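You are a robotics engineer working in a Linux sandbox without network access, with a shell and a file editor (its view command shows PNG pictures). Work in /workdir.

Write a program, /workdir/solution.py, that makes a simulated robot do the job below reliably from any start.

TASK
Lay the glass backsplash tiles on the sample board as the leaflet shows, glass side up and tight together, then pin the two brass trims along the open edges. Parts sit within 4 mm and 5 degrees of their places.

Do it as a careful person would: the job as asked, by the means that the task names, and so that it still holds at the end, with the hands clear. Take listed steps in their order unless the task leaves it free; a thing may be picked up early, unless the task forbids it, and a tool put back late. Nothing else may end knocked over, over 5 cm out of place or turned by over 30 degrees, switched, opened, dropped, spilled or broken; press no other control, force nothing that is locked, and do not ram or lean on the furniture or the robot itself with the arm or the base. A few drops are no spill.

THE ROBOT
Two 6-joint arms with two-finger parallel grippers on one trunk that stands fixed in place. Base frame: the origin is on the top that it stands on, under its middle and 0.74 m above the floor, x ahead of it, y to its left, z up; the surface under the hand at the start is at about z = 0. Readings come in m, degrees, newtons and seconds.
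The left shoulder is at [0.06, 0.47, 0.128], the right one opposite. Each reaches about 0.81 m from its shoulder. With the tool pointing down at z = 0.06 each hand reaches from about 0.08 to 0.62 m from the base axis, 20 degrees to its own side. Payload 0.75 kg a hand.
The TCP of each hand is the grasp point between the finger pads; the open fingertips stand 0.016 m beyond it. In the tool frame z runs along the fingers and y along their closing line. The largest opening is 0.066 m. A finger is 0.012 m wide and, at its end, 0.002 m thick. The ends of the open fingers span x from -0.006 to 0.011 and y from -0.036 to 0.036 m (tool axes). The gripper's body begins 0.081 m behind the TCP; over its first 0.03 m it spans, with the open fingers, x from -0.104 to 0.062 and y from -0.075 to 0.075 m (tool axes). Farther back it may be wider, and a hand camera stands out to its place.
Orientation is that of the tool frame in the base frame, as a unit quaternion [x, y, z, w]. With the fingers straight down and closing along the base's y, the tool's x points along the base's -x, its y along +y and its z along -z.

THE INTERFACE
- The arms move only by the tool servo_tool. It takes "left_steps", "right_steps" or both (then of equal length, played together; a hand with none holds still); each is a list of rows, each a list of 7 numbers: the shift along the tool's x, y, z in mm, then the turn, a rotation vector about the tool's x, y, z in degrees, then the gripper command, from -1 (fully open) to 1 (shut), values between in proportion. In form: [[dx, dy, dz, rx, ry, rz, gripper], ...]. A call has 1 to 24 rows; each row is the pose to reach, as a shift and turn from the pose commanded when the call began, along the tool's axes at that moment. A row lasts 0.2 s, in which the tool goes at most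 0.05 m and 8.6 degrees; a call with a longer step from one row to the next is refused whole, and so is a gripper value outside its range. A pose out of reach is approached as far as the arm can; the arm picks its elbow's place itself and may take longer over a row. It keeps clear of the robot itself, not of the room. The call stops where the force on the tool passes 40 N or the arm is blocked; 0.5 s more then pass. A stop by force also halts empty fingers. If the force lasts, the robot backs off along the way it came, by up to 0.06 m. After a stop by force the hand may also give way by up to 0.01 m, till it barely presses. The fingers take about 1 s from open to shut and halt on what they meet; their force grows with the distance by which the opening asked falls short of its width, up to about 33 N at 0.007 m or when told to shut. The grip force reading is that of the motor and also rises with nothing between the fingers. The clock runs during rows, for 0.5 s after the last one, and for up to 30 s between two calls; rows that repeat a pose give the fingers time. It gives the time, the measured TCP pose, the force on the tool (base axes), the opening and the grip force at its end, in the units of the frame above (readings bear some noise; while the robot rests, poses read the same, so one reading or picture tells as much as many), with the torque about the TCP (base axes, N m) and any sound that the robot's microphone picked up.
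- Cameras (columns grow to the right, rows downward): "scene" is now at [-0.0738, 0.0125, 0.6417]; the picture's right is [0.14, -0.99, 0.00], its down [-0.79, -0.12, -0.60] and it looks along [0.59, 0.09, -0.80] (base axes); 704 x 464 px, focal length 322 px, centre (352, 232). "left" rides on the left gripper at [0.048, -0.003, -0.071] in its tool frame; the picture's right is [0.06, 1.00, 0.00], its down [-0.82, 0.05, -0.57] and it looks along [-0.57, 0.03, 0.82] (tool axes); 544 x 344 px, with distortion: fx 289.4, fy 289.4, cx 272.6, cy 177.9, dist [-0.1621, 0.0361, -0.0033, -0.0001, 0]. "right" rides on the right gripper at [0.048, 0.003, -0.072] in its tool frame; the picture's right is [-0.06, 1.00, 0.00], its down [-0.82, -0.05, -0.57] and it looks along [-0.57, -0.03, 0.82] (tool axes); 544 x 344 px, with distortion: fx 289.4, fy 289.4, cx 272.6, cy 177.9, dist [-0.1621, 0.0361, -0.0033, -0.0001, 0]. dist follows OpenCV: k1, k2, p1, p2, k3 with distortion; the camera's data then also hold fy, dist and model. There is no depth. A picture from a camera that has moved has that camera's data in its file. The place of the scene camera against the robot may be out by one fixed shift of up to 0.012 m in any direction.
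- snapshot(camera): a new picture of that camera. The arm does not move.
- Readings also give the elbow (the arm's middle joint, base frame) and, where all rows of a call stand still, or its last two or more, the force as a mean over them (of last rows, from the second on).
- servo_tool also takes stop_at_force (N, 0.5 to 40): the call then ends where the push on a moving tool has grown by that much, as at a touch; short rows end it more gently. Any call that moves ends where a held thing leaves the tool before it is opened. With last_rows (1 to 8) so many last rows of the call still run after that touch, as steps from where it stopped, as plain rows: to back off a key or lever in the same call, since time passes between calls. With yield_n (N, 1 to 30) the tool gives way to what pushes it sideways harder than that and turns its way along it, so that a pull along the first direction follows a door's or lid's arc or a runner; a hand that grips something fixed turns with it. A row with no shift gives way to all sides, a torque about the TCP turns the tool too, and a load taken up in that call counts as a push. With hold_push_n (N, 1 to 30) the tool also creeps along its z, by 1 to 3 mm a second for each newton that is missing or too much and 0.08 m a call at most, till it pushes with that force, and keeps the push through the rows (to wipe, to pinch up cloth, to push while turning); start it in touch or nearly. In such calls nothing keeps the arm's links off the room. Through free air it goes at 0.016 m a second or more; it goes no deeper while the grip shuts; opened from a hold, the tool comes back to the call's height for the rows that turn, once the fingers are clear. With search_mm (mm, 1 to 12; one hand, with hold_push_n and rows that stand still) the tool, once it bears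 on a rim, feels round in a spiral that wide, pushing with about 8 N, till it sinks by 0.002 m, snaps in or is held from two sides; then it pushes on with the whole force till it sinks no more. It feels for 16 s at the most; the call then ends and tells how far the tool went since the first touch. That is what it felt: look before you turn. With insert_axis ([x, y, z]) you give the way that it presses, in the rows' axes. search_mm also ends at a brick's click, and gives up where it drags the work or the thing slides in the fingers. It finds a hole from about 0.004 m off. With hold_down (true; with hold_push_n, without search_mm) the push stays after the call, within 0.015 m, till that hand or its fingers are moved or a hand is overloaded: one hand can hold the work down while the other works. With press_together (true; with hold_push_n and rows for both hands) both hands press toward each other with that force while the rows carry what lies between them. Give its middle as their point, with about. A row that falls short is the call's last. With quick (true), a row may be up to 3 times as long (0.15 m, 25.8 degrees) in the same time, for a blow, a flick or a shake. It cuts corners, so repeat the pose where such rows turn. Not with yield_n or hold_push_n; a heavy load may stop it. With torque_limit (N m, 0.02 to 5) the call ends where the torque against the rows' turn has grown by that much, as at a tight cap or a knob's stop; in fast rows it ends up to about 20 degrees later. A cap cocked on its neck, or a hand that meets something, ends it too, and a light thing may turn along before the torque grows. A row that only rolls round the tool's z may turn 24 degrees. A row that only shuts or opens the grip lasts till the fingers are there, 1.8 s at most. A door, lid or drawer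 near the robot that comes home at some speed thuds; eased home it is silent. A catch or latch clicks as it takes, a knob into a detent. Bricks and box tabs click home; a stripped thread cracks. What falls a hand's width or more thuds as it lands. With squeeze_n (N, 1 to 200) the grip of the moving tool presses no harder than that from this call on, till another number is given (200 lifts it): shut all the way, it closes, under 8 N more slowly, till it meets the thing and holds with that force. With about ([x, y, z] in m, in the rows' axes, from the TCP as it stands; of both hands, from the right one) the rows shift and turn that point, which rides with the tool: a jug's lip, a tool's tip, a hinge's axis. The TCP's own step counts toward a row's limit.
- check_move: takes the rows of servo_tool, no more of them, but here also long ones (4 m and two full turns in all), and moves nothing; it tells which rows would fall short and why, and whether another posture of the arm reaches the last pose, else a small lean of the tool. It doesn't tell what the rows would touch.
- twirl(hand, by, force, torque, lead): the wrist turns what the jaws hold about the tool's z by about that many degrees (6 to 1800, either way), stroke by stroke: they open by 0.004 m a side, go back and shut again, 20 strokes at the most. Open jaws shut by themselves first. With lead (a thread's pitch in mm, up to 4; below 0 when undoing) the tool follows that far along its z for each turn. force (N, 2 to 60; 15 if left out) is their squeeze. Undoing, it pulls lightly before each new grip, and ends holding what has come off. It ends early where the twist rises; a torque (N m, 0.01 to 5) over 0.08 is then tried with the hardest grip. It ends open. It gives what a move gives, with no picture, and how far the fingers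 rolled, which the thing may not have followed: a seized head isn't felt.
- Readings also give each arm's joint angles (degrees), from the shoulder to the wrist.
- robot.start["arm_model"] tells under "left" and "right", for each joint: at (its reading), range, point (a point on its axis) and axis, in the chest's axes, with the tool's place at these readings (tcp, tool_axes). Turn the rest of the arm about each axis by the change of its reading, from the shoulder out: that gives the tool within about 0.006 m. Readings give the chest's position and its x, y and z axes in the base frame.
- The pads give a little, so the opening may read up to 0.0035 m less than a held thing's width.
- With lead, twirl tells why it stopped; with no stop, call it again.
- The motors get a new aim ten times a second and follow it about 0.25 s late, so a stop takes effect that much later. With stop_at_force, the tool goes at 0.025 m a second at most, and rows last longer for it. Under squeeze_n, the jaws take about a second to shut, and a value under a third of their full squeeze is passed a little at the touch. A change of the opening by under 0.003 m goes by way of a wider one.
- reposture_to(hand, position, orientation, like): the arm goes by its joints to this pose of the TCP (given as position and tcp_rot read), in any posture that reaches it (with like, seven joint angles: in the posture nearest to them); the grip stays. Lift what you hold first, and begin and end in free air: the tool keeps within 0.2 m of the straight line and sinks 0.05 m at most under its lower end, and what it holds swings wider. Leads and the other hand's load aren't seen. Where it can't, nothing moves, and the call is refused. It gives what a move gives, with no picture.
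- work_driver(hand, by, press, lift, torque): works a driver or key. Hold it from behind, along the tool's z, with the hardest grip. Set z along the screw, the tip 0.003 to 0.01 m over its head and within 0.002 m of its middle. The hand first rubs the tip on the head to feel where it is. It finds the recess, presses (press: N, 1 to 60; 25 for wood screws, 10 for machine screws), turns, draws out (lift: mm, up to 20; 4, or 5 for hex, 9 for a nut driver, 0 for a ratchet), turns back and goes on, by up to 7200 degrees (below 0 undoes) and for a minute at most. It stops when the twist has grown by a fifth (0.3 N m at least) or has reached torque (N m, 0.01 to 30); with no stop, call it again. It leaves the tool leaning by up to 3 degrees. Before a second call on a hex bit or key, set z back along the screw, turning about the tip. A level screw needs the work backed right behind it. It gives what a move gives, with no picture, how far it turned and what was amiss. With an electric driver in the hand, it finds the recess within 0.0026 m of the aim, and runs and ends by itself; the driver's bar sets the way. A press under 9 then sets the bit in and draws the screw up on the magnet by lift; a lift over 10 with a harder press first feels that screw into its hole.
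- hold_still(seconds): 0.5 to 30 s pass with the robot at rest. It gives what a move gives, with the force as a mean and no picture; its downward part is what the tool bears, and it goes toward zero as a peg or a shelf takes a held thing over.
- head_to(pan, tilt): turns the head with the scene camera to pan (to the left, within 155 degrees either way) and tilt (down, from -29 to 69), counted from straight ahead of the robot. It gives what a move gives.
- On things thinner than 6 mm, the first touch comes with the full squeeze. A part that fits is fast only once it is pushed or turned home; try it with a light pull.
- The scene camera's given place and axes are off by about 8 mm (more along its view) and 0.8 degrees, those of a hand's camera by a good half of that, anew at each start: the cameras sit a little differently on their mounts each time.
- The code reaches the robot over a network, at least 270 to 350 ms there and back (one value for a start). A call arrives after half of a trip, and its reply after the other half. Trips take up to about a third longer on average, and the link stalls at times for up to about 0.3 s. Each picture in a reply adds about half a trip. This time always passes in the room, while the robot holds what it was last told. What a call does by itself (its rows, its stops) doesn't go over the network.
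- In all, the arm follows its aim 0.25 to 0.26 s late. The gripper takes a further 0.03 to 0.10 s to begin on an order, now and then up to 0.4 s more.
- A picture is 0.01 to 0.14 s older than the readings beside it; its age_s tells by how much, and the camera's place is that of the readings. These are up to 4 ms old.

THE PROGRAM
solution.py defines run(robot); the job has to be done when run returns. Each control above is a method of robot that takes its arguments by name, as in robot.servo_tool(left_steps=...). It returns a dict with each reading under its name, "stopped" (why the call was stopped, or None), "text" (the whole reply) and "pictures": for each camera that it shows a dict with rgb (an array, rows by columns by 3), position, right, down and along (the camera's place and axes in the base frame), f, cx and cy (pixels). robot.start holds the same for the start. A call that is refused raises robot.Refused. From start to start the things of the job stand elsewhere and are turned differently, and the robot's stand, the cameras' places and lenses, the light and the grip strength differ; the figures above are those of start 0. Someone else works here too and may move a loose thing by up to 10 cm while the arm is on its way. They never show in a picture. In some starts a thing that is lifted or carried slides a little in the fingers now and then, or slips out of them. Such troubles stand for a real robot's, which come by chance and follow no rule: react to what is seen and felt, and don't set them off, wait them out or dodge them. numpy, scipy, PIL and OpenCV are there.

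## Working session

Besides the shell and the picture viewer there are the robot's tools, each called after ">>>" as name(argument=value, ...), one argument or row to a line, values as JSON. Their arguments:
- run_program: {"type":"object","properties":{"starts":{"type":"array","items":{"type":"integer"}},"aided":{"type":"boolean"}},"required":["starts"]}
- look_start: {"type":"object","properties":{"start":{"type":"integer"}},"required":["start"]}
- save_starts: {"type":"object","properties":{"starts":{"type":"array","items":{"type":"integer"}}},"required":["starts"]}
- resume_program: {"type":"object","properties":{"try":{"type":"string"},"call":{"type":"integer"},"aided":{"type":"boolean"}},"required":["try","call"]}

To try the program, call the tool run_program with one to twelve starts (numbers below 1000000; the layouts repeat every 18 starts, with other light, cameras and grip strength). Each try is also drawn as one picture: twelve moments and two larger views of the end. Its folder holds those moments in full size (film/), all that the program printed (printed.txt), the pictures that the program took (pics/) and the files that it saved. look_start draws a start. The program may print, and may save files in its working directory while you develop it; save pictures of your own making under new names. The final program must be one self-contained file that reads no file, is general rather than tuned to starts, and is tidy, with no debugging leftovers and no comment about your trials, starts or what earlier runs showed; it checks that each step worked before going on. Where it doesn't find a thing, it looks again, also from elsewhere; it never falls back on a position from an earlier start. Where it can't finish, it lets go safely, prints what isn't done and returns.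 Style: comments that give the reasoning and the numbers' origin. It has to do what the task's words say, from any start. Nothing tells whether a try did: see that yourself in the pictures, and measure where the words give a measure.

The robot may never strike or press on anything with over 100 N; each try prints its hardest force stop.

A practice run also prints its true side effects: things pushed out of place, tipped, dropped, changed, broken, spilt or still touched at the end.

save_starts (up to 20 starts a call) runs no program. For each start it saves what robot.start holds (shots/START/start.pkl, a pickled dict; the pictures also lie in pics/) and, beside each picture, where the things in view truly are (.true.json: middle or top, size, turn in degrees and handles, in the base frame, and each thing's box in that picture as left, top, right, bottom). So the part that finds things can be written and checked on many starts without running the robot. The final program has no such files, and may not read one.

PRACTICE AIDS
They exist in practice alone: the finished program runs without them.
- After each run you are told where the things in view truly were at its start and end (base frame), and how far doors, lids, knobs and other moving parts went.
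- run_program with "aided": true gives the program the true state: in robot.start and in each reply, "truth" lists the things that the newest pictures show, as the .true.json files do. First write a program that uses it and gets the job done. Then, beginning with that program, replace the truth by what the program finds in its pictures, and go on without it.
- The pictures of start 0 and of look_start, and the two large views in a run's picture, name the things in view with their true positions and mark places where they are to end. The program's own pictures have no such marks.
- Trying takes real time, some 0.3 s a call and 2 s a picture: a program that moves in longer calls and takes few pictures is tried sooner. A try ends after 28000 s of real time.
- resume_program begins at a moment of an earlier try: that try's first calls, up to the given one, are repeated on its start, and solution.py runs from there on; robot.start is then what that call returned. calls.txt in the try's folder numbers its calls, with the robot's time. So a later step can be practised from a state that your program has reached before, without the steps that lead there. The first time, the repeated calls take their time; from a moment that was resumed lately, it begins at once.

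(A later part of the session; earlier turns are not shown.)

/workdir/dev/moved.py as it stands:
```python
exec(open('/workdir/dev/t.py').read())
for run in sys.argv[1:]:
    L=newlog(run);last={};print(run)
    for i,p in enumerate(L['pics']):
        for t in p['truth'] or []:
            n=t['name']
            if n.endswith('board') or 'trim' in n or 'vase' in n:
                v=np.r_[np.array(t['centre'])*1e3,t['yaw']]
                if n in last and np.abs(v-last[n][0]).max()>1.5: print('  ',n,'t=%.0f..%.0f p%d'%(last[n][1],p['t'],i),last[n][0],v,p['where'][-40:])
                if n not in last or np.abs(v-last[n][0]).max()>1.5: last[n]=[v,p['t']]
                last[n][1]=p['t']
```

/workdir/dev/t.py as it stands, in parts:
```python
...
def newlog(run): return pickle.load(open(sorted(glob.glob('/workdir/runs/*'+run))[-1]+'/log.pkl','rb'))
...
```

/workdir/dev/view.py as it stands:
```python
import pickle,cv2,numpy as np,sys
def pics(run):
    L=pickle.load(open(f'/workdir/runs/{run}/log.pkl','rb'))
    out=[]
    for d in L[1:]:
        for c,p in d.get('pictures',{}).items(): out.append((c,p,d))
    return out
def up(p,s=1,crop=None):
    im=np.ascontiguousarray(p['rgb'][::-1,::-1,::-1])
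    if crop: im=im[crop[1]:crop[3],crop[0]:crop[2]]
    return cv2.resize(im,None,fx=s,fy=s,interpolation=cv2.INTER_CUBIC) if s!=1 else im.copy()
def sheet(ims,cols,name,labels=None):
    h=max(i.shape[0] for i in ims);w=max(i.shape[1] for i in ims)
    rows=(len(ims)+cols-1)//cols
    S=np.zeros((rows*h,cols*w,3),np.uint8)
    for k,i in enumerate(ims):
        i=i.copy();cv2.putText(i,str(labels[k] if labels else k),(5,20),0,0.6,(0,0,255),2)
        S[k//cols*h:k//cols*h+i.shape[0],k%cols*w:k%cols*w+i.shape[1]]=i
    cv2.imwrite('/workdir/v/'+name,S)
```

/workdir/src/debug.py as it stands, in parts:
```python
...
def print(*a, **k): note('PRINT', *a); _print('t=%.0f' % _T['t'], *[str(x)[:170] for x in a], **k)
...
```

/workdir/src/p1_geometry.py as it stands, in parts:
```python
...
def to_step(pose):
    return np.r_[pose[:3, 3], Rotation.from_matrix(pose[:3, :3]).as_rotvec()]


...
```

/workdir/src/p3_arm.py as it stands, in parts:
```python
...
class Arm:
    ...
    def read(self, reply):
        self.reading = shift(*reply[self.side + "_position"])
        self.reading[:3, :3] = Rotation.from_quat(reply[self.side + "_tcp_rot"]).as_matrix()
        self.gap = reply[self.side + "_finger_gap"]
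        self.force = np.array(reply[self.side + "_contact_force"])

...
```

>>> run_program(
  starts=[0,2,3,10,15],
  aided=true,
)

```text
start 0: the program ran to its end; ended at 1152 s after 474 calls; force stops 0; side effects: none; picture: runs/014_start0/film.png
truly, at the start (base frame, m): sample board middle [0.367, 0.111, 0.017], turned -79.0 degrees; green tile middle [0.601, 0.578, 0.026], turned -88.0 degrees; green tile middle [0.521, 0.576, 0.026], turned -88.0 degrees; green half tile middle [0.524, 0.456, 0.026], turned -88.0 degrees; blue mosaic strip middle [0.367, -0.155, 0.026], turned -88.0 degrees; blue mosaic strip middle [0.422, -0.154, 0.026], turned -88.0 degrees; white half tile middle [0.444, 0.453, 0.026], turned -88.0 degrees; white tile middle [0.487, -0.149, 0.026], turned -88.0 degrees; white tile middle [0.441, 0.573, 0.026], turned -88.0 degrees; green tile middle [0.302, -0.154, 0.026], turned -88.0 degrees; teal tile middle [0.361, 0.571, 0.026], turned -88.0 degrees; teal half tile middle [0.604, 0.458, 0.026], turned -88.0 degrees; short brass trim middle [0.339, -0.294, 0.026], turned -23.0 degrees; long brass trim middle [0.345, -0.397, 0.012], turned 174.0 degrees; trim board middle [0.388, -0.207, 0.015], turned -88.0 degrees; tile board middle [0.492, 0.53, 0.011], turned -88.0 degrees
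truly, at the end (base frame, m): sample board middle [0.367, 0.111, 0.017], turned -79.0 degrees; green tile middle [0.446, 0.111, 0.024], turned 101.0 degrees; green tile middle [0.427, 0.209, 0.024], turned 101.0 degrees; green half tile middle [0.46, 0.038, 0.024], turned -169.0 degrees; blue mosaic strip middle [0.393, 0.19, 0.024], turned -79.0 degrees; blue mosaic strip middle [0.417, 0.068, 0.024], turned -79.0 degrees; white half tile middle [0.35, 0.22, 0.024], turned -169.0 degrees; white tile middle [0.383, 0.049, 0.024], turned -79.0 degrees; white tile middle [0.364, 0.146, 0.024], turned 101.0 degrees; green tile middle [0.306, 0.186, 0.024], turned -79.0 degrees; teal tile middle [0.325, 0.088, 0.024], turned 101.0 degrees; teal half tile middle [0.338, 0.015, 0.024], turned -169.0 degrees; short brass trim middle [0.339, -0.294, 0.026], turned -23.0 degrees; long brass trim middle [0.345, -0.397, 0.012], turned 174.0 degrees; tile board middle [0.492, 0.53, 0.011], turned -88.0 degrees; trim board middle [0.388, -0.207, 0.015], turned -88.0 degrees
calls 474 pics 131 sim s 1151.4 cpu 134

start 2: the program ran to its end; ended at 477 s after 176 calls; force stops 0; side effects: none; picture: runs/014_start2/film.png
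truly, at the start (base frame, m): sample board middle [0.386, 0.012, 0.017], turned -91.0 degrees; green tile middle [0.516, 0.454, 0.026], turned -79.0 degrees; green tile middle [0.438, 0.438, 0.026], turned -79.0 degrees; green half tile middle [0.462, 0.32, 0.026], turned -79.0 degrees; blue mosaic strip middle [0.333, -0.257, 0.026], turned -95.0 degrees; blue mosaic strip middle [0.388, -0.262, 0.026], turned -95.0 degrees; white half tile middle [0.383, 0.304, 0.026], turned -79.0 degrees; white tile middle [0.453, -0.265, 0.026], turned -95.0 degrees; white tile middle [0.359, 0.422, 0.026], turned -79.0 degrees; green tile middle [0.268, -0.248, 0.026], turned -95.0 degrees; teal tile middle [0.281, 0.406, 0.026], turned -79.0 degrees; teal half tile middle [0.54, 0.336, 0.026], turned -79.0 degrees; long brass trim middle [0.339, -0.41, 0.028], turned -5.0 degrees; tile board middle [0.417, 0.388, 0.011], turned -79.0 degrees; trim board middle [0.348, -0.311, 0.015], turned -95.0 degrees; leaflet middle [0.652, 0.001, 0.133], turned -94.0 degrees
truly, at the end (base frame, m): sample board middle [0.386, 0.012, 0.017], turned -91.0 degrees; green tile middle [0.465, 0.096, 0.024], turned -91.0 degrees; green tile middle [0.464, -0.004, 0.024], turned 89.0 degrees; green half tile middle [0.463, -0.078, 0.024], turned -91.0 degrees; blue mosaic strip middle [0.333, -0.257, 0.026], turned -95.0 degrees; blue mosaic strip middle [0.388, -0.262, 0.026], turned -95.0 degrees; white tile middle [0.453, -0.265, 0.026], turned -95.0 degrees; green tile middle [0.268, -0.248, 0.026], turned -95.0 degrees; long brass trim middle [0.339, -0.41, 0.028], turned -5.0 degrees; tile board middle [0.417, 0.388, 0.011], turned -79.0 degrees; trim board middle [0.348, -0.311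, 0.015], turned -95.0 degrees; round vase middle [0.65, -0.61, 0.095], turned 110.0 degrees; pink glass column middle [0.335, 0.415, -0.229], turned -90.0 degrees; scroll arm middle [0.275, 0.288, -0.231], turned -90.0 degrees; scroll arm middle [0.375, 0.288, -0.231], turned -90.0 degrees; scroll arm middle [0.175, 0.288, -0.231], turned -90.0 degrees
t=355 Trouble: the green half tile is no longer at [ 0.5 -0.1  0. ]
t=412 Trouble: the right fingers came down on something
t=429 Trouble: the right fingers came down on something
t=449 Trouble: the right fingers came down on something
t=468 Trouble: the right fingers came down on something
t=468 Not done, because the right fingers came down on something: green half tile, blue mosaic strip, blue mosaic strip, white half tile, white tile, white tile, green tile, teal tile, teal half tile, short brass trim, long brass trim
calls 176 pics 55 sim s 477.0 cpu 87

start 3: the program ran to its end; ended at 928 s after 391 calls; force stops 0; side effects: none; picture: runs/014_start3/film.png
truly, at the start (base frame, m): sample board middle [0.315, 0.076, 0.017], turned -166.0 degrees; green tile middle [0.459, 0.433, 0.026], turned -93.0 degrees; green tile middle [0.379, 0.437, 0.026], turned -93.0 degrees; green half tile middle [0.373, 0.318, 0.026], turned -93.0 degrees; blue mosaic strip middle [0.37, -0.204, 0.026], turned -96.0 degrees; blue mosaic strip middle [0.424, -0.21, 0.026], turned -96.0 degrees; white half tile middle [0.293, 0.322, 0.026], turned -93.0 degrees; white tile middle [0.489, -0.214, 0.026], turned -96.0 degrees; white tile middle [0.299, 0.441, 0.026], turned -93.0 degrees; green tile middle [0.305, -0.194, 0.026], turned -96.0 degrees; teal tile middle [0.219, 0.445, 0.026], turned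 -93.0 degrees; teal half tile middle [0.453, 0.314, 0.026], turned -93.0 degrees; short brass trim middle [0.271, -0.303, 0.021], turned 162.0 degrees; long brass trim middle [0.333, -0.417, 0.012], turned -2.0 degrees; trim board middle [0.384, -0.258, 0.015], turned -96.0 degrees; tile board middle [0.347, 0.394, 0.011], turned -93.0 degrees
truly, at the end (base frame, m): sample board middle [0.315, 0.076, 0.017], turned -166.0 degrees; teal tile middle [0.219, 0.445, 0.026], turned -93.0 degrees; short brass trim middle [0.271, -0.303, 0.021], turned 162.0 degrees; long brass trim middle [0.333, -0.417, 0.012], turned -2.0 degrees; tile board middle [0.347, 0.394, 0.011], turned -93.0 degrees; trim board middle [0.384, -0.258, 0.015], turned -96.0 degrees; round vase middle [0.65, -0.56, 0.095], turned 110.0 degrees
t=884 Trouble: the left fingers came down on something
t=891 Trouble: the left fingers came down on something
t=902 Trouble: the left fingers came down on something
t=912 Trouble: the left fingers came down on something
t=922 Trouble: the left fingers came down on something
t=922 Not done, because the left fingers came down on something: teal tile, teal half tile, short brass trim, long brass trim
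calls 391 pics 114 sim s 928.0 cpu 97

start 10: the program ran to its end; ended at 961 s after 409 calls; force stops 0; side effects: none; picture: runs/014_start10/film.png
truly, at the start (base frame, m): sample board middle [0.409, 0.051, 0.017], turned -86.0 degrees; green tile middle [0.453, 0.49, 0.026], turned -88.0 degrees; green half tile middle [0.459, 0.37, 0.026], turned -88.0 degrees; blue mosaic strip middle [0.35, -0.203, 0.026], turned -90.0 degrees; blue mosaic strip middle [0.405, -0.203, 0.026], turned -90.0 degrees; white half tile middle [0.379, 0.367, 0.026], turned -88.0 degrees; white tile middle [0.47, -0.2, 0.026], turned -90.0 degrees; green tile middle [0.285, -0.2, 0.026], turned -90.0 degrees; teal half tile middle [0.538, 0.374, 0.026], turned -88.0 degrees; short brass trim middle [0.302, -0.393, 0.012], turned -5.0 degrees; long brass trim middle [0.195, -0.13, 0.012], turned 74.0 degrees; trim board middle [0.37, -0.255, 0.015], turned -90.0 degrees; leaflet middle [0.672, 0.045, 0.133], turned -89.0 degrees; tile board middle [0.425, 0.444, 0.011], turned -88.0 degrees
truly, at the end (base frame, m): sample board middle [0.412, 0.044, 0.017], turned -87.0 degrees; green tile middle [0.49, 0.034, 0.024], turned -87.0 degrees; green tile middle [0.484, 0.134, 0.024], turned 93.0 degrees; green half tile middle [0.494, -0.04, 0.024], turned -87.0 degrees; blue mosaic strip middle [0.448, 0.119, 0.024], turned -87.0 degrees; blue mosaic strip middle [0.455, -0.006, 0.024], turned 93.0 degrees; white tile middle [0.419, -0.02, 0.024], turned -87.0 degrees; white tile middle [0.413, 0.08, 0.024], turned 93.0 degrees; green tile middle [0.285, -0.2, 0.026], turned -90.0 degrees; short brass trim middle [0.302, -0.393, 0.012], turned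 -5.0 degrees; long brass trim middle [0.195, -0.13, 0.012], turned 74.0 degrees; tile board middle [0.425, 0.444, 0.011], turned -88.0 degrees; trim board middle [0.37, -0.255, 0.015], turned -90.0 degrees; round vase middle [0.65, -0.56, 0.095], turned 110.0 degrees; scroll arm middle [0.175, 0.338, -0.231], turned -90.0 degrees
t=158 Trouble: the left arm stopped in row 10 (left hand): the held thing left the tool; the commanded pose is now the measured one
t=206 Trouble: the left arm stopped in row 17 (left hand): the held thing left the tool; the commanded pose is now the measured one
t=238 Trouble: the left arm stopped in row 20 (left hand): the held thing left the tool; the commanded pose is now the measured one
t=576 Trouble: the right arm stopped in row 8 (right hand): the held thing left the tool; the commanded pose is now the measured one
t=867 Trouble: the white tile is no longer at [ 0.4 -0.   0. ]
t=921 Trouble: the right fingers came down on something
t=932 Trouble: the right fingers came down on something
t=942 Trouble: the right fingers came down on something
t=952 Trouble: the right fingers came down on something
t=952 Not done, because the right fingers came down on something: white tile, green tile, teal tile, teal half tile, short brass trim, long brass trim
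calls 409 pics 112 sim s 960.8 cpu 110

start 15: the program ran to its end; ended at 933 s after 385 calls; force stops 0; side effects: none; picture: runs/014_start15/film.png
truly, at the start (base frame, m): sample board middle [0.371, 0.106, 0.017], turned 90.0 degrees; green tile middle [0.573, 0.51, 0.026], turned -90.0 degrees; green tile middle [0.493, 0.51, 0.026], turned -90.0 degrees; green half tile middle [0.493, 0.39, 0.026], turned -90.0 degrees; blue mosaic strip middle [0.373, -0.188, 0.026], turned -94.0 degrees; blue mosaic strip middle [0.428, -0.192, 0.026], turned -94.0 degrees; white half tile middle [0.413, 0.391, 0.026], turned -90.0 degrees; white tile middle [0.493, -0.194, 0.026], turned -94.0 degrees; white tile middle [0.413, 0.511, 0.026], turned -90.0 degrees; green tile middle [0.309, -0.18, 0.026], turned -94.0 degrees; teal tile middle [0.333, 0.511, 0.026], turned -90.0 degrees; teal half tile middle [0.573, 0.39, 0.026], turned -90.0 degrees; short brass trim middle [0.386, -0.291, 0.028], turned -4.0 degrees; long brass trim middle [0.408, -0.414, 0.014], turned -160.0 degrees; trim board middle [0.389, -0.242, 0.015], turned -94.0 degrees; leaflet middle [0.67, 0.11, 0.133], turned -90.0 degrees
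truly, at the end (base frame, m): sample board middle [0.371, 0.106, 0.017], turned 90.0 degrees; green tile middle [0.293, 0.12, 0.024], turned 90.0 degrees; green tile middle [0.293, 0.021, 0.024], turned 90.0 degrees; green half tile middle [0.293, 0.195, 0.024], turned -90.0 degrees; blue mosaic strip middle [0.33, 0.033, 0.024], turned -90.0 degrees; blue mosaic strip middle [0.33, 0.158, 0.024], turned -90.0 degrees; white half tile middle [0.367, -0.004, 0.024], turned -180.0 degrees; white tile middle [0.367, 0.17, 0.024], turned -90.0 degrees; white tile middle [0.367, 0.07, 0.024], turned 90.0 degrees; green tile middle [0.418, 0.021, 0.024], turned 90.0 degrees; teal tile middle [0.418, 0.12, 0.024], turned 90.0 degrees; teal half tile middle [0.417, 0.195, 0.024], turned 90.0 degrees; short brass trim middle [0.386, -0.291, 0.028], turned -4.0 degrees; long brass trim middle [0.408, -0.414, 0.014], turned -160.0 degrees; tile board middle [0.463, 0.466, 0.011], turned -90.0 degrees; trim board middle [0.389, -0.242, 0.015], turned -94.0 degrees
t=213 Trouble: the left arm stopped in row 9 (left hand): the held thing left the tool; the commanded pose is now the measured one
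calls 385 pics 96 sim s 932.5 cpu 67
```

```bash
cd /workdir && export OMP_NUM_THREADS=1 && for s in 2 3 10; do echo == $s; grep -v SAVE runs/014_start$s/notes.txt | tail -17 | cut -c1-135 | head -13; done; python3 dev/pushes.py 014_start10 | tail -22
```

```text
== 2
100 t=262 p32 push green tile [0. 1. 0.] 14.0
102 t=264 p33 inspect green tile [-0.3  0.3  0.  -0.1 -0.  -0.1]
110 t=288 p35 pick True left green half tile [460. 320.  26.] lean 0 gap 48.5
114 t=298 p36 lower [ 1.3  0.1  1.6  0.2 -0.4  0.1]
115 t=301 p36 set_down [-20. -75.   4.  -0.   0.  60.]
123 t=320 p38 pick True right green half tile [308.  33.  24.] lean 16 gap 48.2
127 t=329 p39 lower [ 1.3 -1.2  0.7 -0.1 -0.4  0. ]
136 t=353 p40 push green half tile [0. 1. 0.] 14.0
138 t=355 p41 inspect green half tile [-0.9 -1.8  2.7 -1.7  0.4  0.4]
138 t=355 p41 PRINT Trouble: the green half tile is no longer at [ 0.5 -0.1  0. ]
140 t=358 p42 locate_board [381.1  11.9  19.5  -0.1   0.1 -91.3]
149 t=390 p46 look_for white half  [378 305  35] | white tile [360 422  28] | teal tile [282 410  27] | teal half t? [540 337  23] | gr
155 t=412 p48 PRINT Trouble: the right fingers came down on something
== 3
258 t=620 p67 push white tile [0. 1. 0.] 14.0
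260 t=622 p68 inspect white tile [-0.8  1.7 -0.1 -0.  -0.   0.3]
266 t=637 p69 push white tile [-1.  0.  0.] 3.0
268 t=640 p70 inspect white tile [-1.   0.7  0.2  0.  -0.   0.1]
277 t=666 p72 pick True right green tile [ 311. -193.   27.] lean -23 gap 48.6
280 t=676 p73 lower [-1.5  0.7  0.4  0.3  0.4 -0.2]
281 t=680 p73 set_down [100. -75.   4.  -0.   0.  30.]
292 t=710 p75 pick True left green tile [206. 125.  24.] lean 0 gap 48.6
296 t=721 p76 lower [-0.2 -1.   1.  -0.3  0.2  0. ]
305 t=744 p77 push green tile [0. 1. 0.] 14.0
307 t=746 p78 inspect green tile [ 0.2  2.4 -0.3 -0.   0.   0.1]
362 t=884 p103 PRINT Trouble: the left fingers came down on something
368 t=891 p105 PRINT Trouble: the left fingers came down on something
== 10
331 t=780 p89 inspect white tile [ 1.4 13.3  1.  -3.9  0.3  0.2]
337 t=796 p90 push white tile [-1.  0.  0.] 1.5
339 t=798 p91 inspect white tile [-0.8  0.6  0.1  0.   0.   0.5]
347 t=816 p93 pick True right white tile [ 470. -214.   27.] lean 16 gap 48.9
351 t=825 p94 lower [ 1.4 -1.1  2.3 -0.4 -0.3  0.2]
360 t=846 p95 push white tile [0. 1. 0.] 14.0
362 t=849 p96 inspect white tile [-0.6  1.   0.4 -0.  -0.   0. ]
368 t=865 p97 push white tile [-1.  0.  0.] 3.0
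370 t=867 p98 inspect white tile [-0.5  0.7  2.3  0.4 -3.2 -0.1]
370 t=867 p98 PRINT Trouble: the white tile is no longer at [ 0.4 -0.   0. ]
372 t=871 p99 locate_board [419.9  33.   19.9  -0.5  -0.1 -88.6]
383 t=908 p103 look_for long brass ? [ 264 -392    3] | teal half t [573 353  18] | white tile? [417 105  31] | white tile? [ 602 -137 
388 t=921 p105 PRINT Trouble: the right fingers came down on something
014_start10Traceback (most recent call last):
  File "/workdir/dev/pushes.py", line 30, in <module>
    pts=apply(h1,SHUT_FINGERS);lo=pts[pts[:,2]<pts[:,2].min()+.007];dirn=LEFT if ax==0 else UP
                 ^^^^^^^^^^^^
NameError: name 'SHUT_FINGERS' is not defined
```

```bash
cd /workdir && export OMP_NUM_THREADS=1 && sed -i 's/SHUT_FINGERS/FINGER_SIDES/g' dev/pushes.py && python3 dev/pushes.py 014_start10 014_start3 | cut -c1-150; grep -A12 "p78 inspect" runs/014_start3/notes.txt | cut -c1-150;  python3 dev/show.py 014_start2 41,014_start10/89,98,014_start3/78,101,103 2 1.15 && echo ok
```

```text
014_start10
122 l U 1 past  -0.4 side  0.5 z0  2.7 z1  1.9 face   90 F [ -6. -11.   2.] |  -0.8 -13.9  0.0 yaw  0.0 ->  -0.1  -0.9  0.0 yaw  0.0
147 l U 2 past  -1.3 side  2.7 z0  2.3 z1  2.5 face  -90 F [ 1. -6.  7.] |  -0.5 -11.2  0.0 yaw  0.0 ->  -0.9  -0.1  0.0 yaw  0.0
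186 r U 3 past   0.7 side -1.2 z0  2.3 z1  1.8 face  -90 F [  9. -11.   2.] |  -1.5 -12.0  0.0 yaw  0.0 ->  -0.8  -0.1  0.0 yaw  0.0
194 r L 3 past  -0.4 side  1.5 z0  1.5 z1  1.3 face  180 F [ 6. -2.  4.] |  -0.8  -0.1  0.0 yaw  0.0 ->  -1.8  -0.0  0.0 yaw  0.0
230 l U 4 past  -0.9 side  1.5 z0  2.6 z1  2.3 face   90 F [ -7. -13.   2.] |  -0.2 -13.2  0.0 yaw  0.0 ->   0.5  -0.2  0.0 yaw  0.0
266 r U 5 past   0.8 side -0.4 z0  1.7 z1  1.8 face   90 F [ 12. -10.   0.] |   0.0 -12.7  0.0 yaw  0.0 ->  -0.3   0.3  0.0 yaw  0.0
274 r L 5 past  -0.7 side  2.3 z0  2.6 z1  1.6 face  180 F [12. -9.  0.] |  -0.3   0.3  0.0 yaw  0.0 ->  -0.3   0.3  0.0 yaw  0.0
297 l U 6 past  -0.7 side  1.6 z0  2.0 z1  2.1 face   90 F [ 0. -8.  5.] |   0.3 -12.8  0.0 yaw -0.0 ->   1.0   0.2  0.0 yaw -0.0
305 l L 6 past  -0.4 side -0.2 z0  1.4 z1  2.8 face  180 F [14.  9. -2.] |   1.0   0.2  0.0 yaw -0.0 ->  -0.1  -0.7  0.0 yaw -0.0
328 l U 7 past  -0.5 side  2.3 z0  2.1 z1  3.3 face   90 F [-4. -9.  3.] |  -0.6 -13.7  0.0 yaw  0.0 ->   1.1   0.3  0.0 yaw  0.0
336 l L 7 past   0.8 side  0.0 z0  1.5 z1  2.7 face    0 F [15.  9. -1.] |   1.1   0.3  0.0 yaw  0.0 ->   0.1   0.3  0.0 yaw  0.0
359 r U 8 past   1.4 side -2.0 z0  1.8 z1  1.7 face  -90 F [10. -8.  1.] |  -0.5 -12.9  0.0 yaw  0.0 ->  -0.7   1.1  0.0 yaw  0.0
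367 r L 8 past   0.2 side  2.6 z0  1.8 z1  2.1 face  180 F [ 8. -4.  3.] |  -0.7   1.1  0.0 yaw  0.0 ->  -0.7   1.1  0.0 yaw  0.0
014_start3
71 l U 1 past  -1.3 side -2.8 z0  1.0 z1  0.9 face   90 F [ 0. -8.  6.] |   0.1 -13.0  0.0 yaw -1.0 ->   0.5   1.3  0.0 yaw  0.0
93 l U 2 past  -0.5 side -1.2 z0  2.2 z1  2.0 face   90 F [  3. -13.   4.] |  -0.0 -13.2  0.0 yaw  0.0 ->   0.2   0.1  0.0 yaw  0.0
115 l U 3 past   0.9 side -0.7 z0  2.7 z1  3.8 face   90 F [  1. -10.   5.] |  -0.5 -12.2  0.0 yaw  0.0 ->  -0.6   0.2  0.0 yaw  0.0
123 l L 3 past   2.6 side  0.9 z0  2.0 z1  2.1 face   -0 F [ 4. 11. -2.] |  -0.6   0.2  0.0 yaw  0.0 ->  -0.6   0.2  0.0 yaw  0.0
131 l L 3 past   2.8 side  0.5 z0  1.9 z1  2.2 face   -0 F [ 3.  5. -4.] |  -0.6   0.2  0.0 yaw  0.0 ->  -0.6   0.2  0.0 yaw  0.0
155 l U 4 past  -0.4 side -1.3 z0  2.3 z1  2.3 face   90 F [ 1. -8.  5.] |  -0.3 -13.6  0.0 yaw -1.0 ->  -0.5   1.9  0.0 yaw  0.0
179 l U 5 past   0.3 side -1.0 z0  0.7 z1  0.9 face   90 F [  2. -16.   3.] |  -0.9 -14.7  0.0 yaw  0.0 ->  -0.1   0.5  0.0 yaw  0.0
188 l L 5 past   2.1 side  0.7 z0  2.1 z1  2.4 face   -0 F [ 4. -2. -2.] |  -0.1   0.5  0.0 yaw  0.0 ->  -0.1   0.5  0.0 yaw  0.0
210 l U 6 past   0.2 side  0.3 z0  3.1 z1  3.4 face   90 F [  7. -18.   4.] |  -0.1 -10.1  0.0 yaw -1.0 ->  -0.1   2.3  0.0 yaw  0.0
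233 l U 7 past  -0.4 side -1.6 z0  1.4 z1  2.2 face   90 F [  5. -17.   2.] |  -1.1 -11.0  0.0 yaw  0.0 ->  -0.9   2.3  0.0 yaw  0.0
257 l U 8 past   0.4 side -0.9 z0  0.9 z1  1.8 face   90 F [  2. -13.   5.] |  -1.4 -16.3  0.0 yaw -1.0 ->  -1.2   1.2  0.0 yaw  0.0
265 l L 8 past   2.4 side  1.1 z0  2.8 z1  2.7 face   -0 F [ 3. -4. -0.] |  -1.2   1.2  0.0 yaw  0.0 ->  -1.2   1.2  0.0 yaw -1.0
304 l U 9 past   0.7 side -1.1 z0  2.3 z1  3.2 face   90 F [  5. -15.   4.] |  -0.8 -11.5  0.0 yaw -1.0 ->  -0.3   2.8  0.0 yaw -1.0
307 t=746 p78 inspect green tile [ 0.2  2.4 -0.3 -0.   0.   0.1]
307 t=746 p78 insist SAVE tile green tile
362 t=884 p103 PRINT Trouble: the left fingers came down on something
368 t=891 p105 PRINT Trouble: the left fingers came down on something
377 t=902 p109 PRINT Trouble: the left fingers came down on something
383 t=912 p111 PRINT Trouble: the left fingers came down on something
389 t=922 p113 PRINT Trouble: the left fingers came down on something
389 t=922 p113 PRINT Not done, because the left fingers came down on something: teal tile, teal half tile, short brass trim, long brass trim
ok
```

View /workdir/v/a.png

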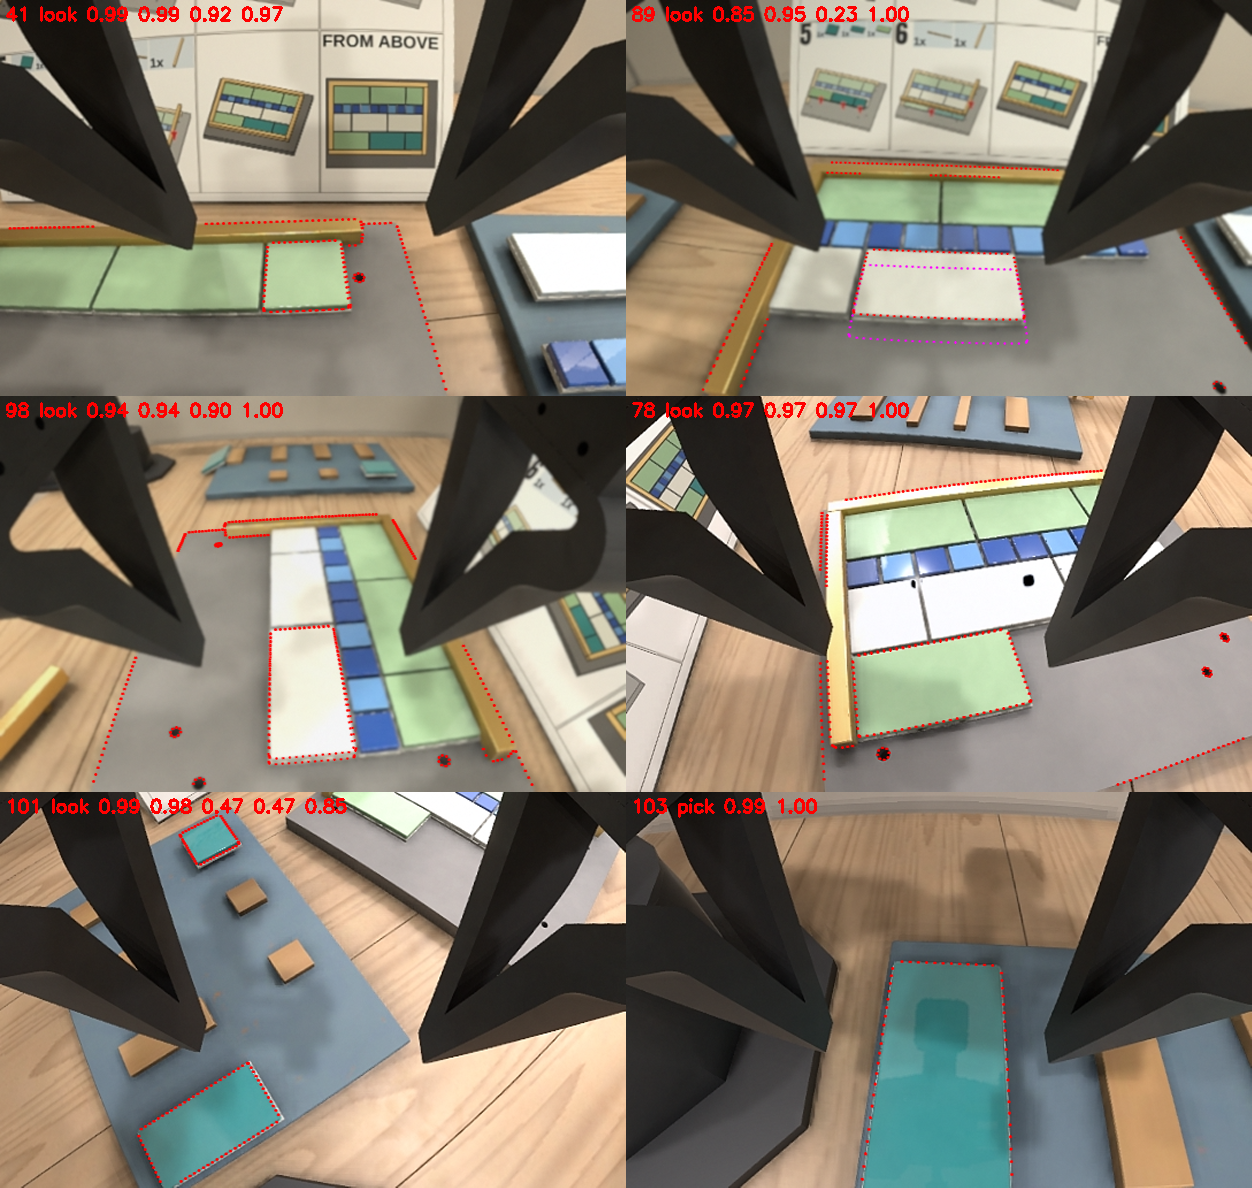

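```bash
cd /workdir && export OMP_NUM_THREADS=1 && python3 - <<'E'
exec(open('dev/t.py').read())
L=newlog('014_start3')
for c in L['calls']:
    r=c['reply']
    if 'left_position' in r and 357<=c['n']<=378:
        print(c['n'],c['where'][-30:],r['left_position'],r['left_contact_force'],r['left_joint angles'],r['left_finger_gap'],np.round(c['args']['left_steps'][-1],1),r['text'][:0])
print([c for c in L['calls'] if c['n']==362][0]['reply']['text'][:300])
L=newlog('014_start10')
for f in L['fits']:
    if f['pic'] in (88,89,90): print(f['pic'],to_step(f['guess'])*U,to_step(f['fit'][0])*U,'%.2f %.0f'%f['fit'][2:],np.sqrt(np.diag(f['fit'][1]))*U)
E
python3 dev/moved.py 014_start{0,2,3,10,15}
```

```text
358 e>fetch>pick>look>go>move>play [0.2183, 0.4552, 0.0836] [0.9, 0.3, 0.4] [8.5, -33.3, 0.0, 148.6, -2.8, 63.9, 94.6] 0.0659 [  26.1   66.6  127.6   16.4   -5.6 -123.4   -1. ] 
360 >lay_tile>fetch>pick>move>play [0.2184, 0.4545, 0.0724] [0.0, 1.3, 4.0] [8.7, -31.7, 0.0, 150.1, -2.8, 61.1, 94.8] 0.0659 [ 3.6 -0.6 26.8 -0.3  0.2  0.3 -1. ] 
362 e>fetch>pick>descend>move>play [0.218, 0.4544, 0.0715] [-1.0, 1.2, 3.5] [8.7, -31.7, 0.0, 150.2, -2.8, 61.0, 94.8] 0.0659 [ 3.  -0.3 23.8 -0.2 -0.4  0.4 -1. ] 
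363 e>fetch>pick>look>go>move>play [0.2158, 0.4569, 0.109] [2.1, -0.6, -1.4] [7.5, -36.1, 0.0, 145.0, -2.3, 70.8, 93.6] 0.0659 [ -4.7   0.8 -39.9   0.3   0.3  -0.6  -1. ] 
364 e>fetch>pick>look>go>move>play [0.2156, 0.4376, 0.0929] [3.0, 0.4, 0.7] [5.6, -33.6, 0.0, 146.9, 5.3, 67.1, 88.8] 0.0659 [20.6 -1.3 15.2 -0.5  7.1  0.  -1. ] 
366 >lay_tile>fetch>pick>move>play [0.2139, 0.4378, 0.0754] [-0.3, -1.6, 4.3] [5.0, -32.0, 0.0, 149.8, 6.1, 62.6, 87.2] 0.0659 [-3.   0.  35.8 -0.   0.9  0.5 -1. ] 
368 e>fetch>pick>descend>move>play [0.2137, 0.4377, 0.0748] [-1.4, -1.2, 4.1] [5.0, -31.9, 0.0, 149.8, 6.1, 62.5, 87.2] 0.0659 [-1.2 -0.8 27.1 -0.2  0.8  0.3 -1. ] 
369 e>fetch>pick>look>go>move>play [0.2202, 0.4744, 0.1172] [3.6, 1.1, 0.4] [11.7, -35.0, 0.0, 143.3, -11.0, 73.5, 100.8] 0.0659 [-31.8  -3.5 -49.6   0.9 -16.5  -0.8  -1. ] 
371 e>fetch>pick>look>go>move>play [0.2211, 0.4713, 0.101] [1.8, 0.7, 1.3] [14.4, -33.9, 0.0, 146.2, -12.8, 69.3, 103.8] 0.0659 [ 6.2 -1.3 16.   1.3 -1.1  0.8 -1. ] 
373 e>fetch>pick>look>go>move>play [0.2219, 0.4701, 0.0934] [0.4, 2.1, -0.7] [14.6, -33.0, 0.0, 147.2, -12.8, 67.4, 104.6] 0.0659 [ 2.2 -0.9  7.1 -0.1  0.1 -0.2 -1. ] 
375 >lay_tile>fetch>pick>move>play [0.2219, 0.4702, 0.066] [0.5, -0.8, 4.4] [14.3, -29.3, 0.0, 150.9, -13.4, 60.3, 106.0] 0.0659 [ 7.6  0.3 30.7 -0.   0.3  0.4 -1. ] 
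377 e>fetch>pick>descend>move>play [0.2217, 0.4703, 0.0648] [-1.2, 0.0, 4.3] [14.2, -29.0, 0.0, 151.0, -13.4, 60.0, 106.0] 0.0659 [ 4.4 -0.3 19.4  0.  -0.   0.5 -1. ] 
378 e>fetch>pick>look>go>move>play [0.219, 0.4718, 0.1037] [0.5, 0.6, -0.7] [14.2, -34.0, 0.0, 145.7, -12.4, 70.7, 104.0] 0.0659 [-10.    0.4 -40.1  -0.2  -0.3  -1.   -1. ] 
time_s: 883.5
left_position: [0.218, 0.4544, 0.0715]
left_tcp_rot: [-0.674, 0.738, 0.01, 0.02]
left_contact_force: [-1.0, 1.2, 3.5]
left_wrist_torque: [0.05, 0.23, -0.02]
left_finger_gap: 0.0659
left_finger_force: 0.0
left_joint angles: [8.7, -31.7, 0.0, 150.2, -2.8, 61.0, 94.8]
left_elbow: [-0.0466
88 [419.82  33.92  19.77  -0.15  -0.   -88.44] [419.55  32.26  19.49   0.08  -0.02 -88.55] 0.90 1384 [0.08 0.08 0.08 0.04 0.06 0.04]
88 [419.82  33.92  19.77  -0.15  -0.   -88.44] [419.51  32.26  19.5    0.09  -0.02 -88.53] 0.90 1385 [0.08 0.08 0.08 0.04 0.06 0.04]
89 [419.55  32.26  19.49   0.08  -0.02 -88.55] [419.98  32.26  20.19   0.33  -0.08 -88.62] 0.85 561 [0.37 0.44 0.17 0.17 0.18 0.19]
89 [419.55  32.26  19.49   0.08  -0.02 -88.55] [407.95  32.63  19.77  -0.31  -0.09 -88.62] 0.95 411 [0.62 1.17 0.39 0.34 0.32 0.29]
89 [409.62  67.7   23.61  -0.31  -0.09 -88.62] [409.59  66.29  23.92  -0.29  -0.1  -88.53] 0.23 429 [0.12 1.44 0.24 0.2  0.2  0.55]
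89 [409.62  67.7   23.61  -0.31  -0.09 -88.62] [422.93  66.61  24.55  -3.2    3.18 -88.35] 1.00 404 [0.09 0.2  0.26 0.43 0.52 0.4 ]
90 [407.95  32.63  19.77  -0.31  -0.09 -88.62] [408.3   31.51  19.25   0.09   0.31 -88.6 ] 0.30 1111 [0.26 0.61 0.56 0.24 0.16 0.33]
90 [407.95  32.63  19.77  -0.31  -0.09 -88.62] [420.59  31.98  19.58   0.12   0.47 -88.9 ] 0.90 948 [0.09 0.1  0.14 0.06 0.08 0.09]
014_start0
014_start2
014_start3
014_start10
   sample board t=226..246 p36 [409.  51.  17. -86.] [412.  44.  17. -87.] recover>look_for>locate_board>look
014_start15
```

```bash
cd /workdir; ls; wc -l src/*.py
```

```text
__pycache__
build.sh
dev
old
pics
runs
shots
solution.py
src
start0
v
  110 src/debug.py
  274 src/p1_geometry.py
  460 src/p2_vision.py
  152 src/p3_arm.py
  172 src/p4_things.py
  188 src/p5_plan.py
  213 src/p6_bench.py
  231 src/p7_job.py
   59 src/p9_run.py
 1859 total
```

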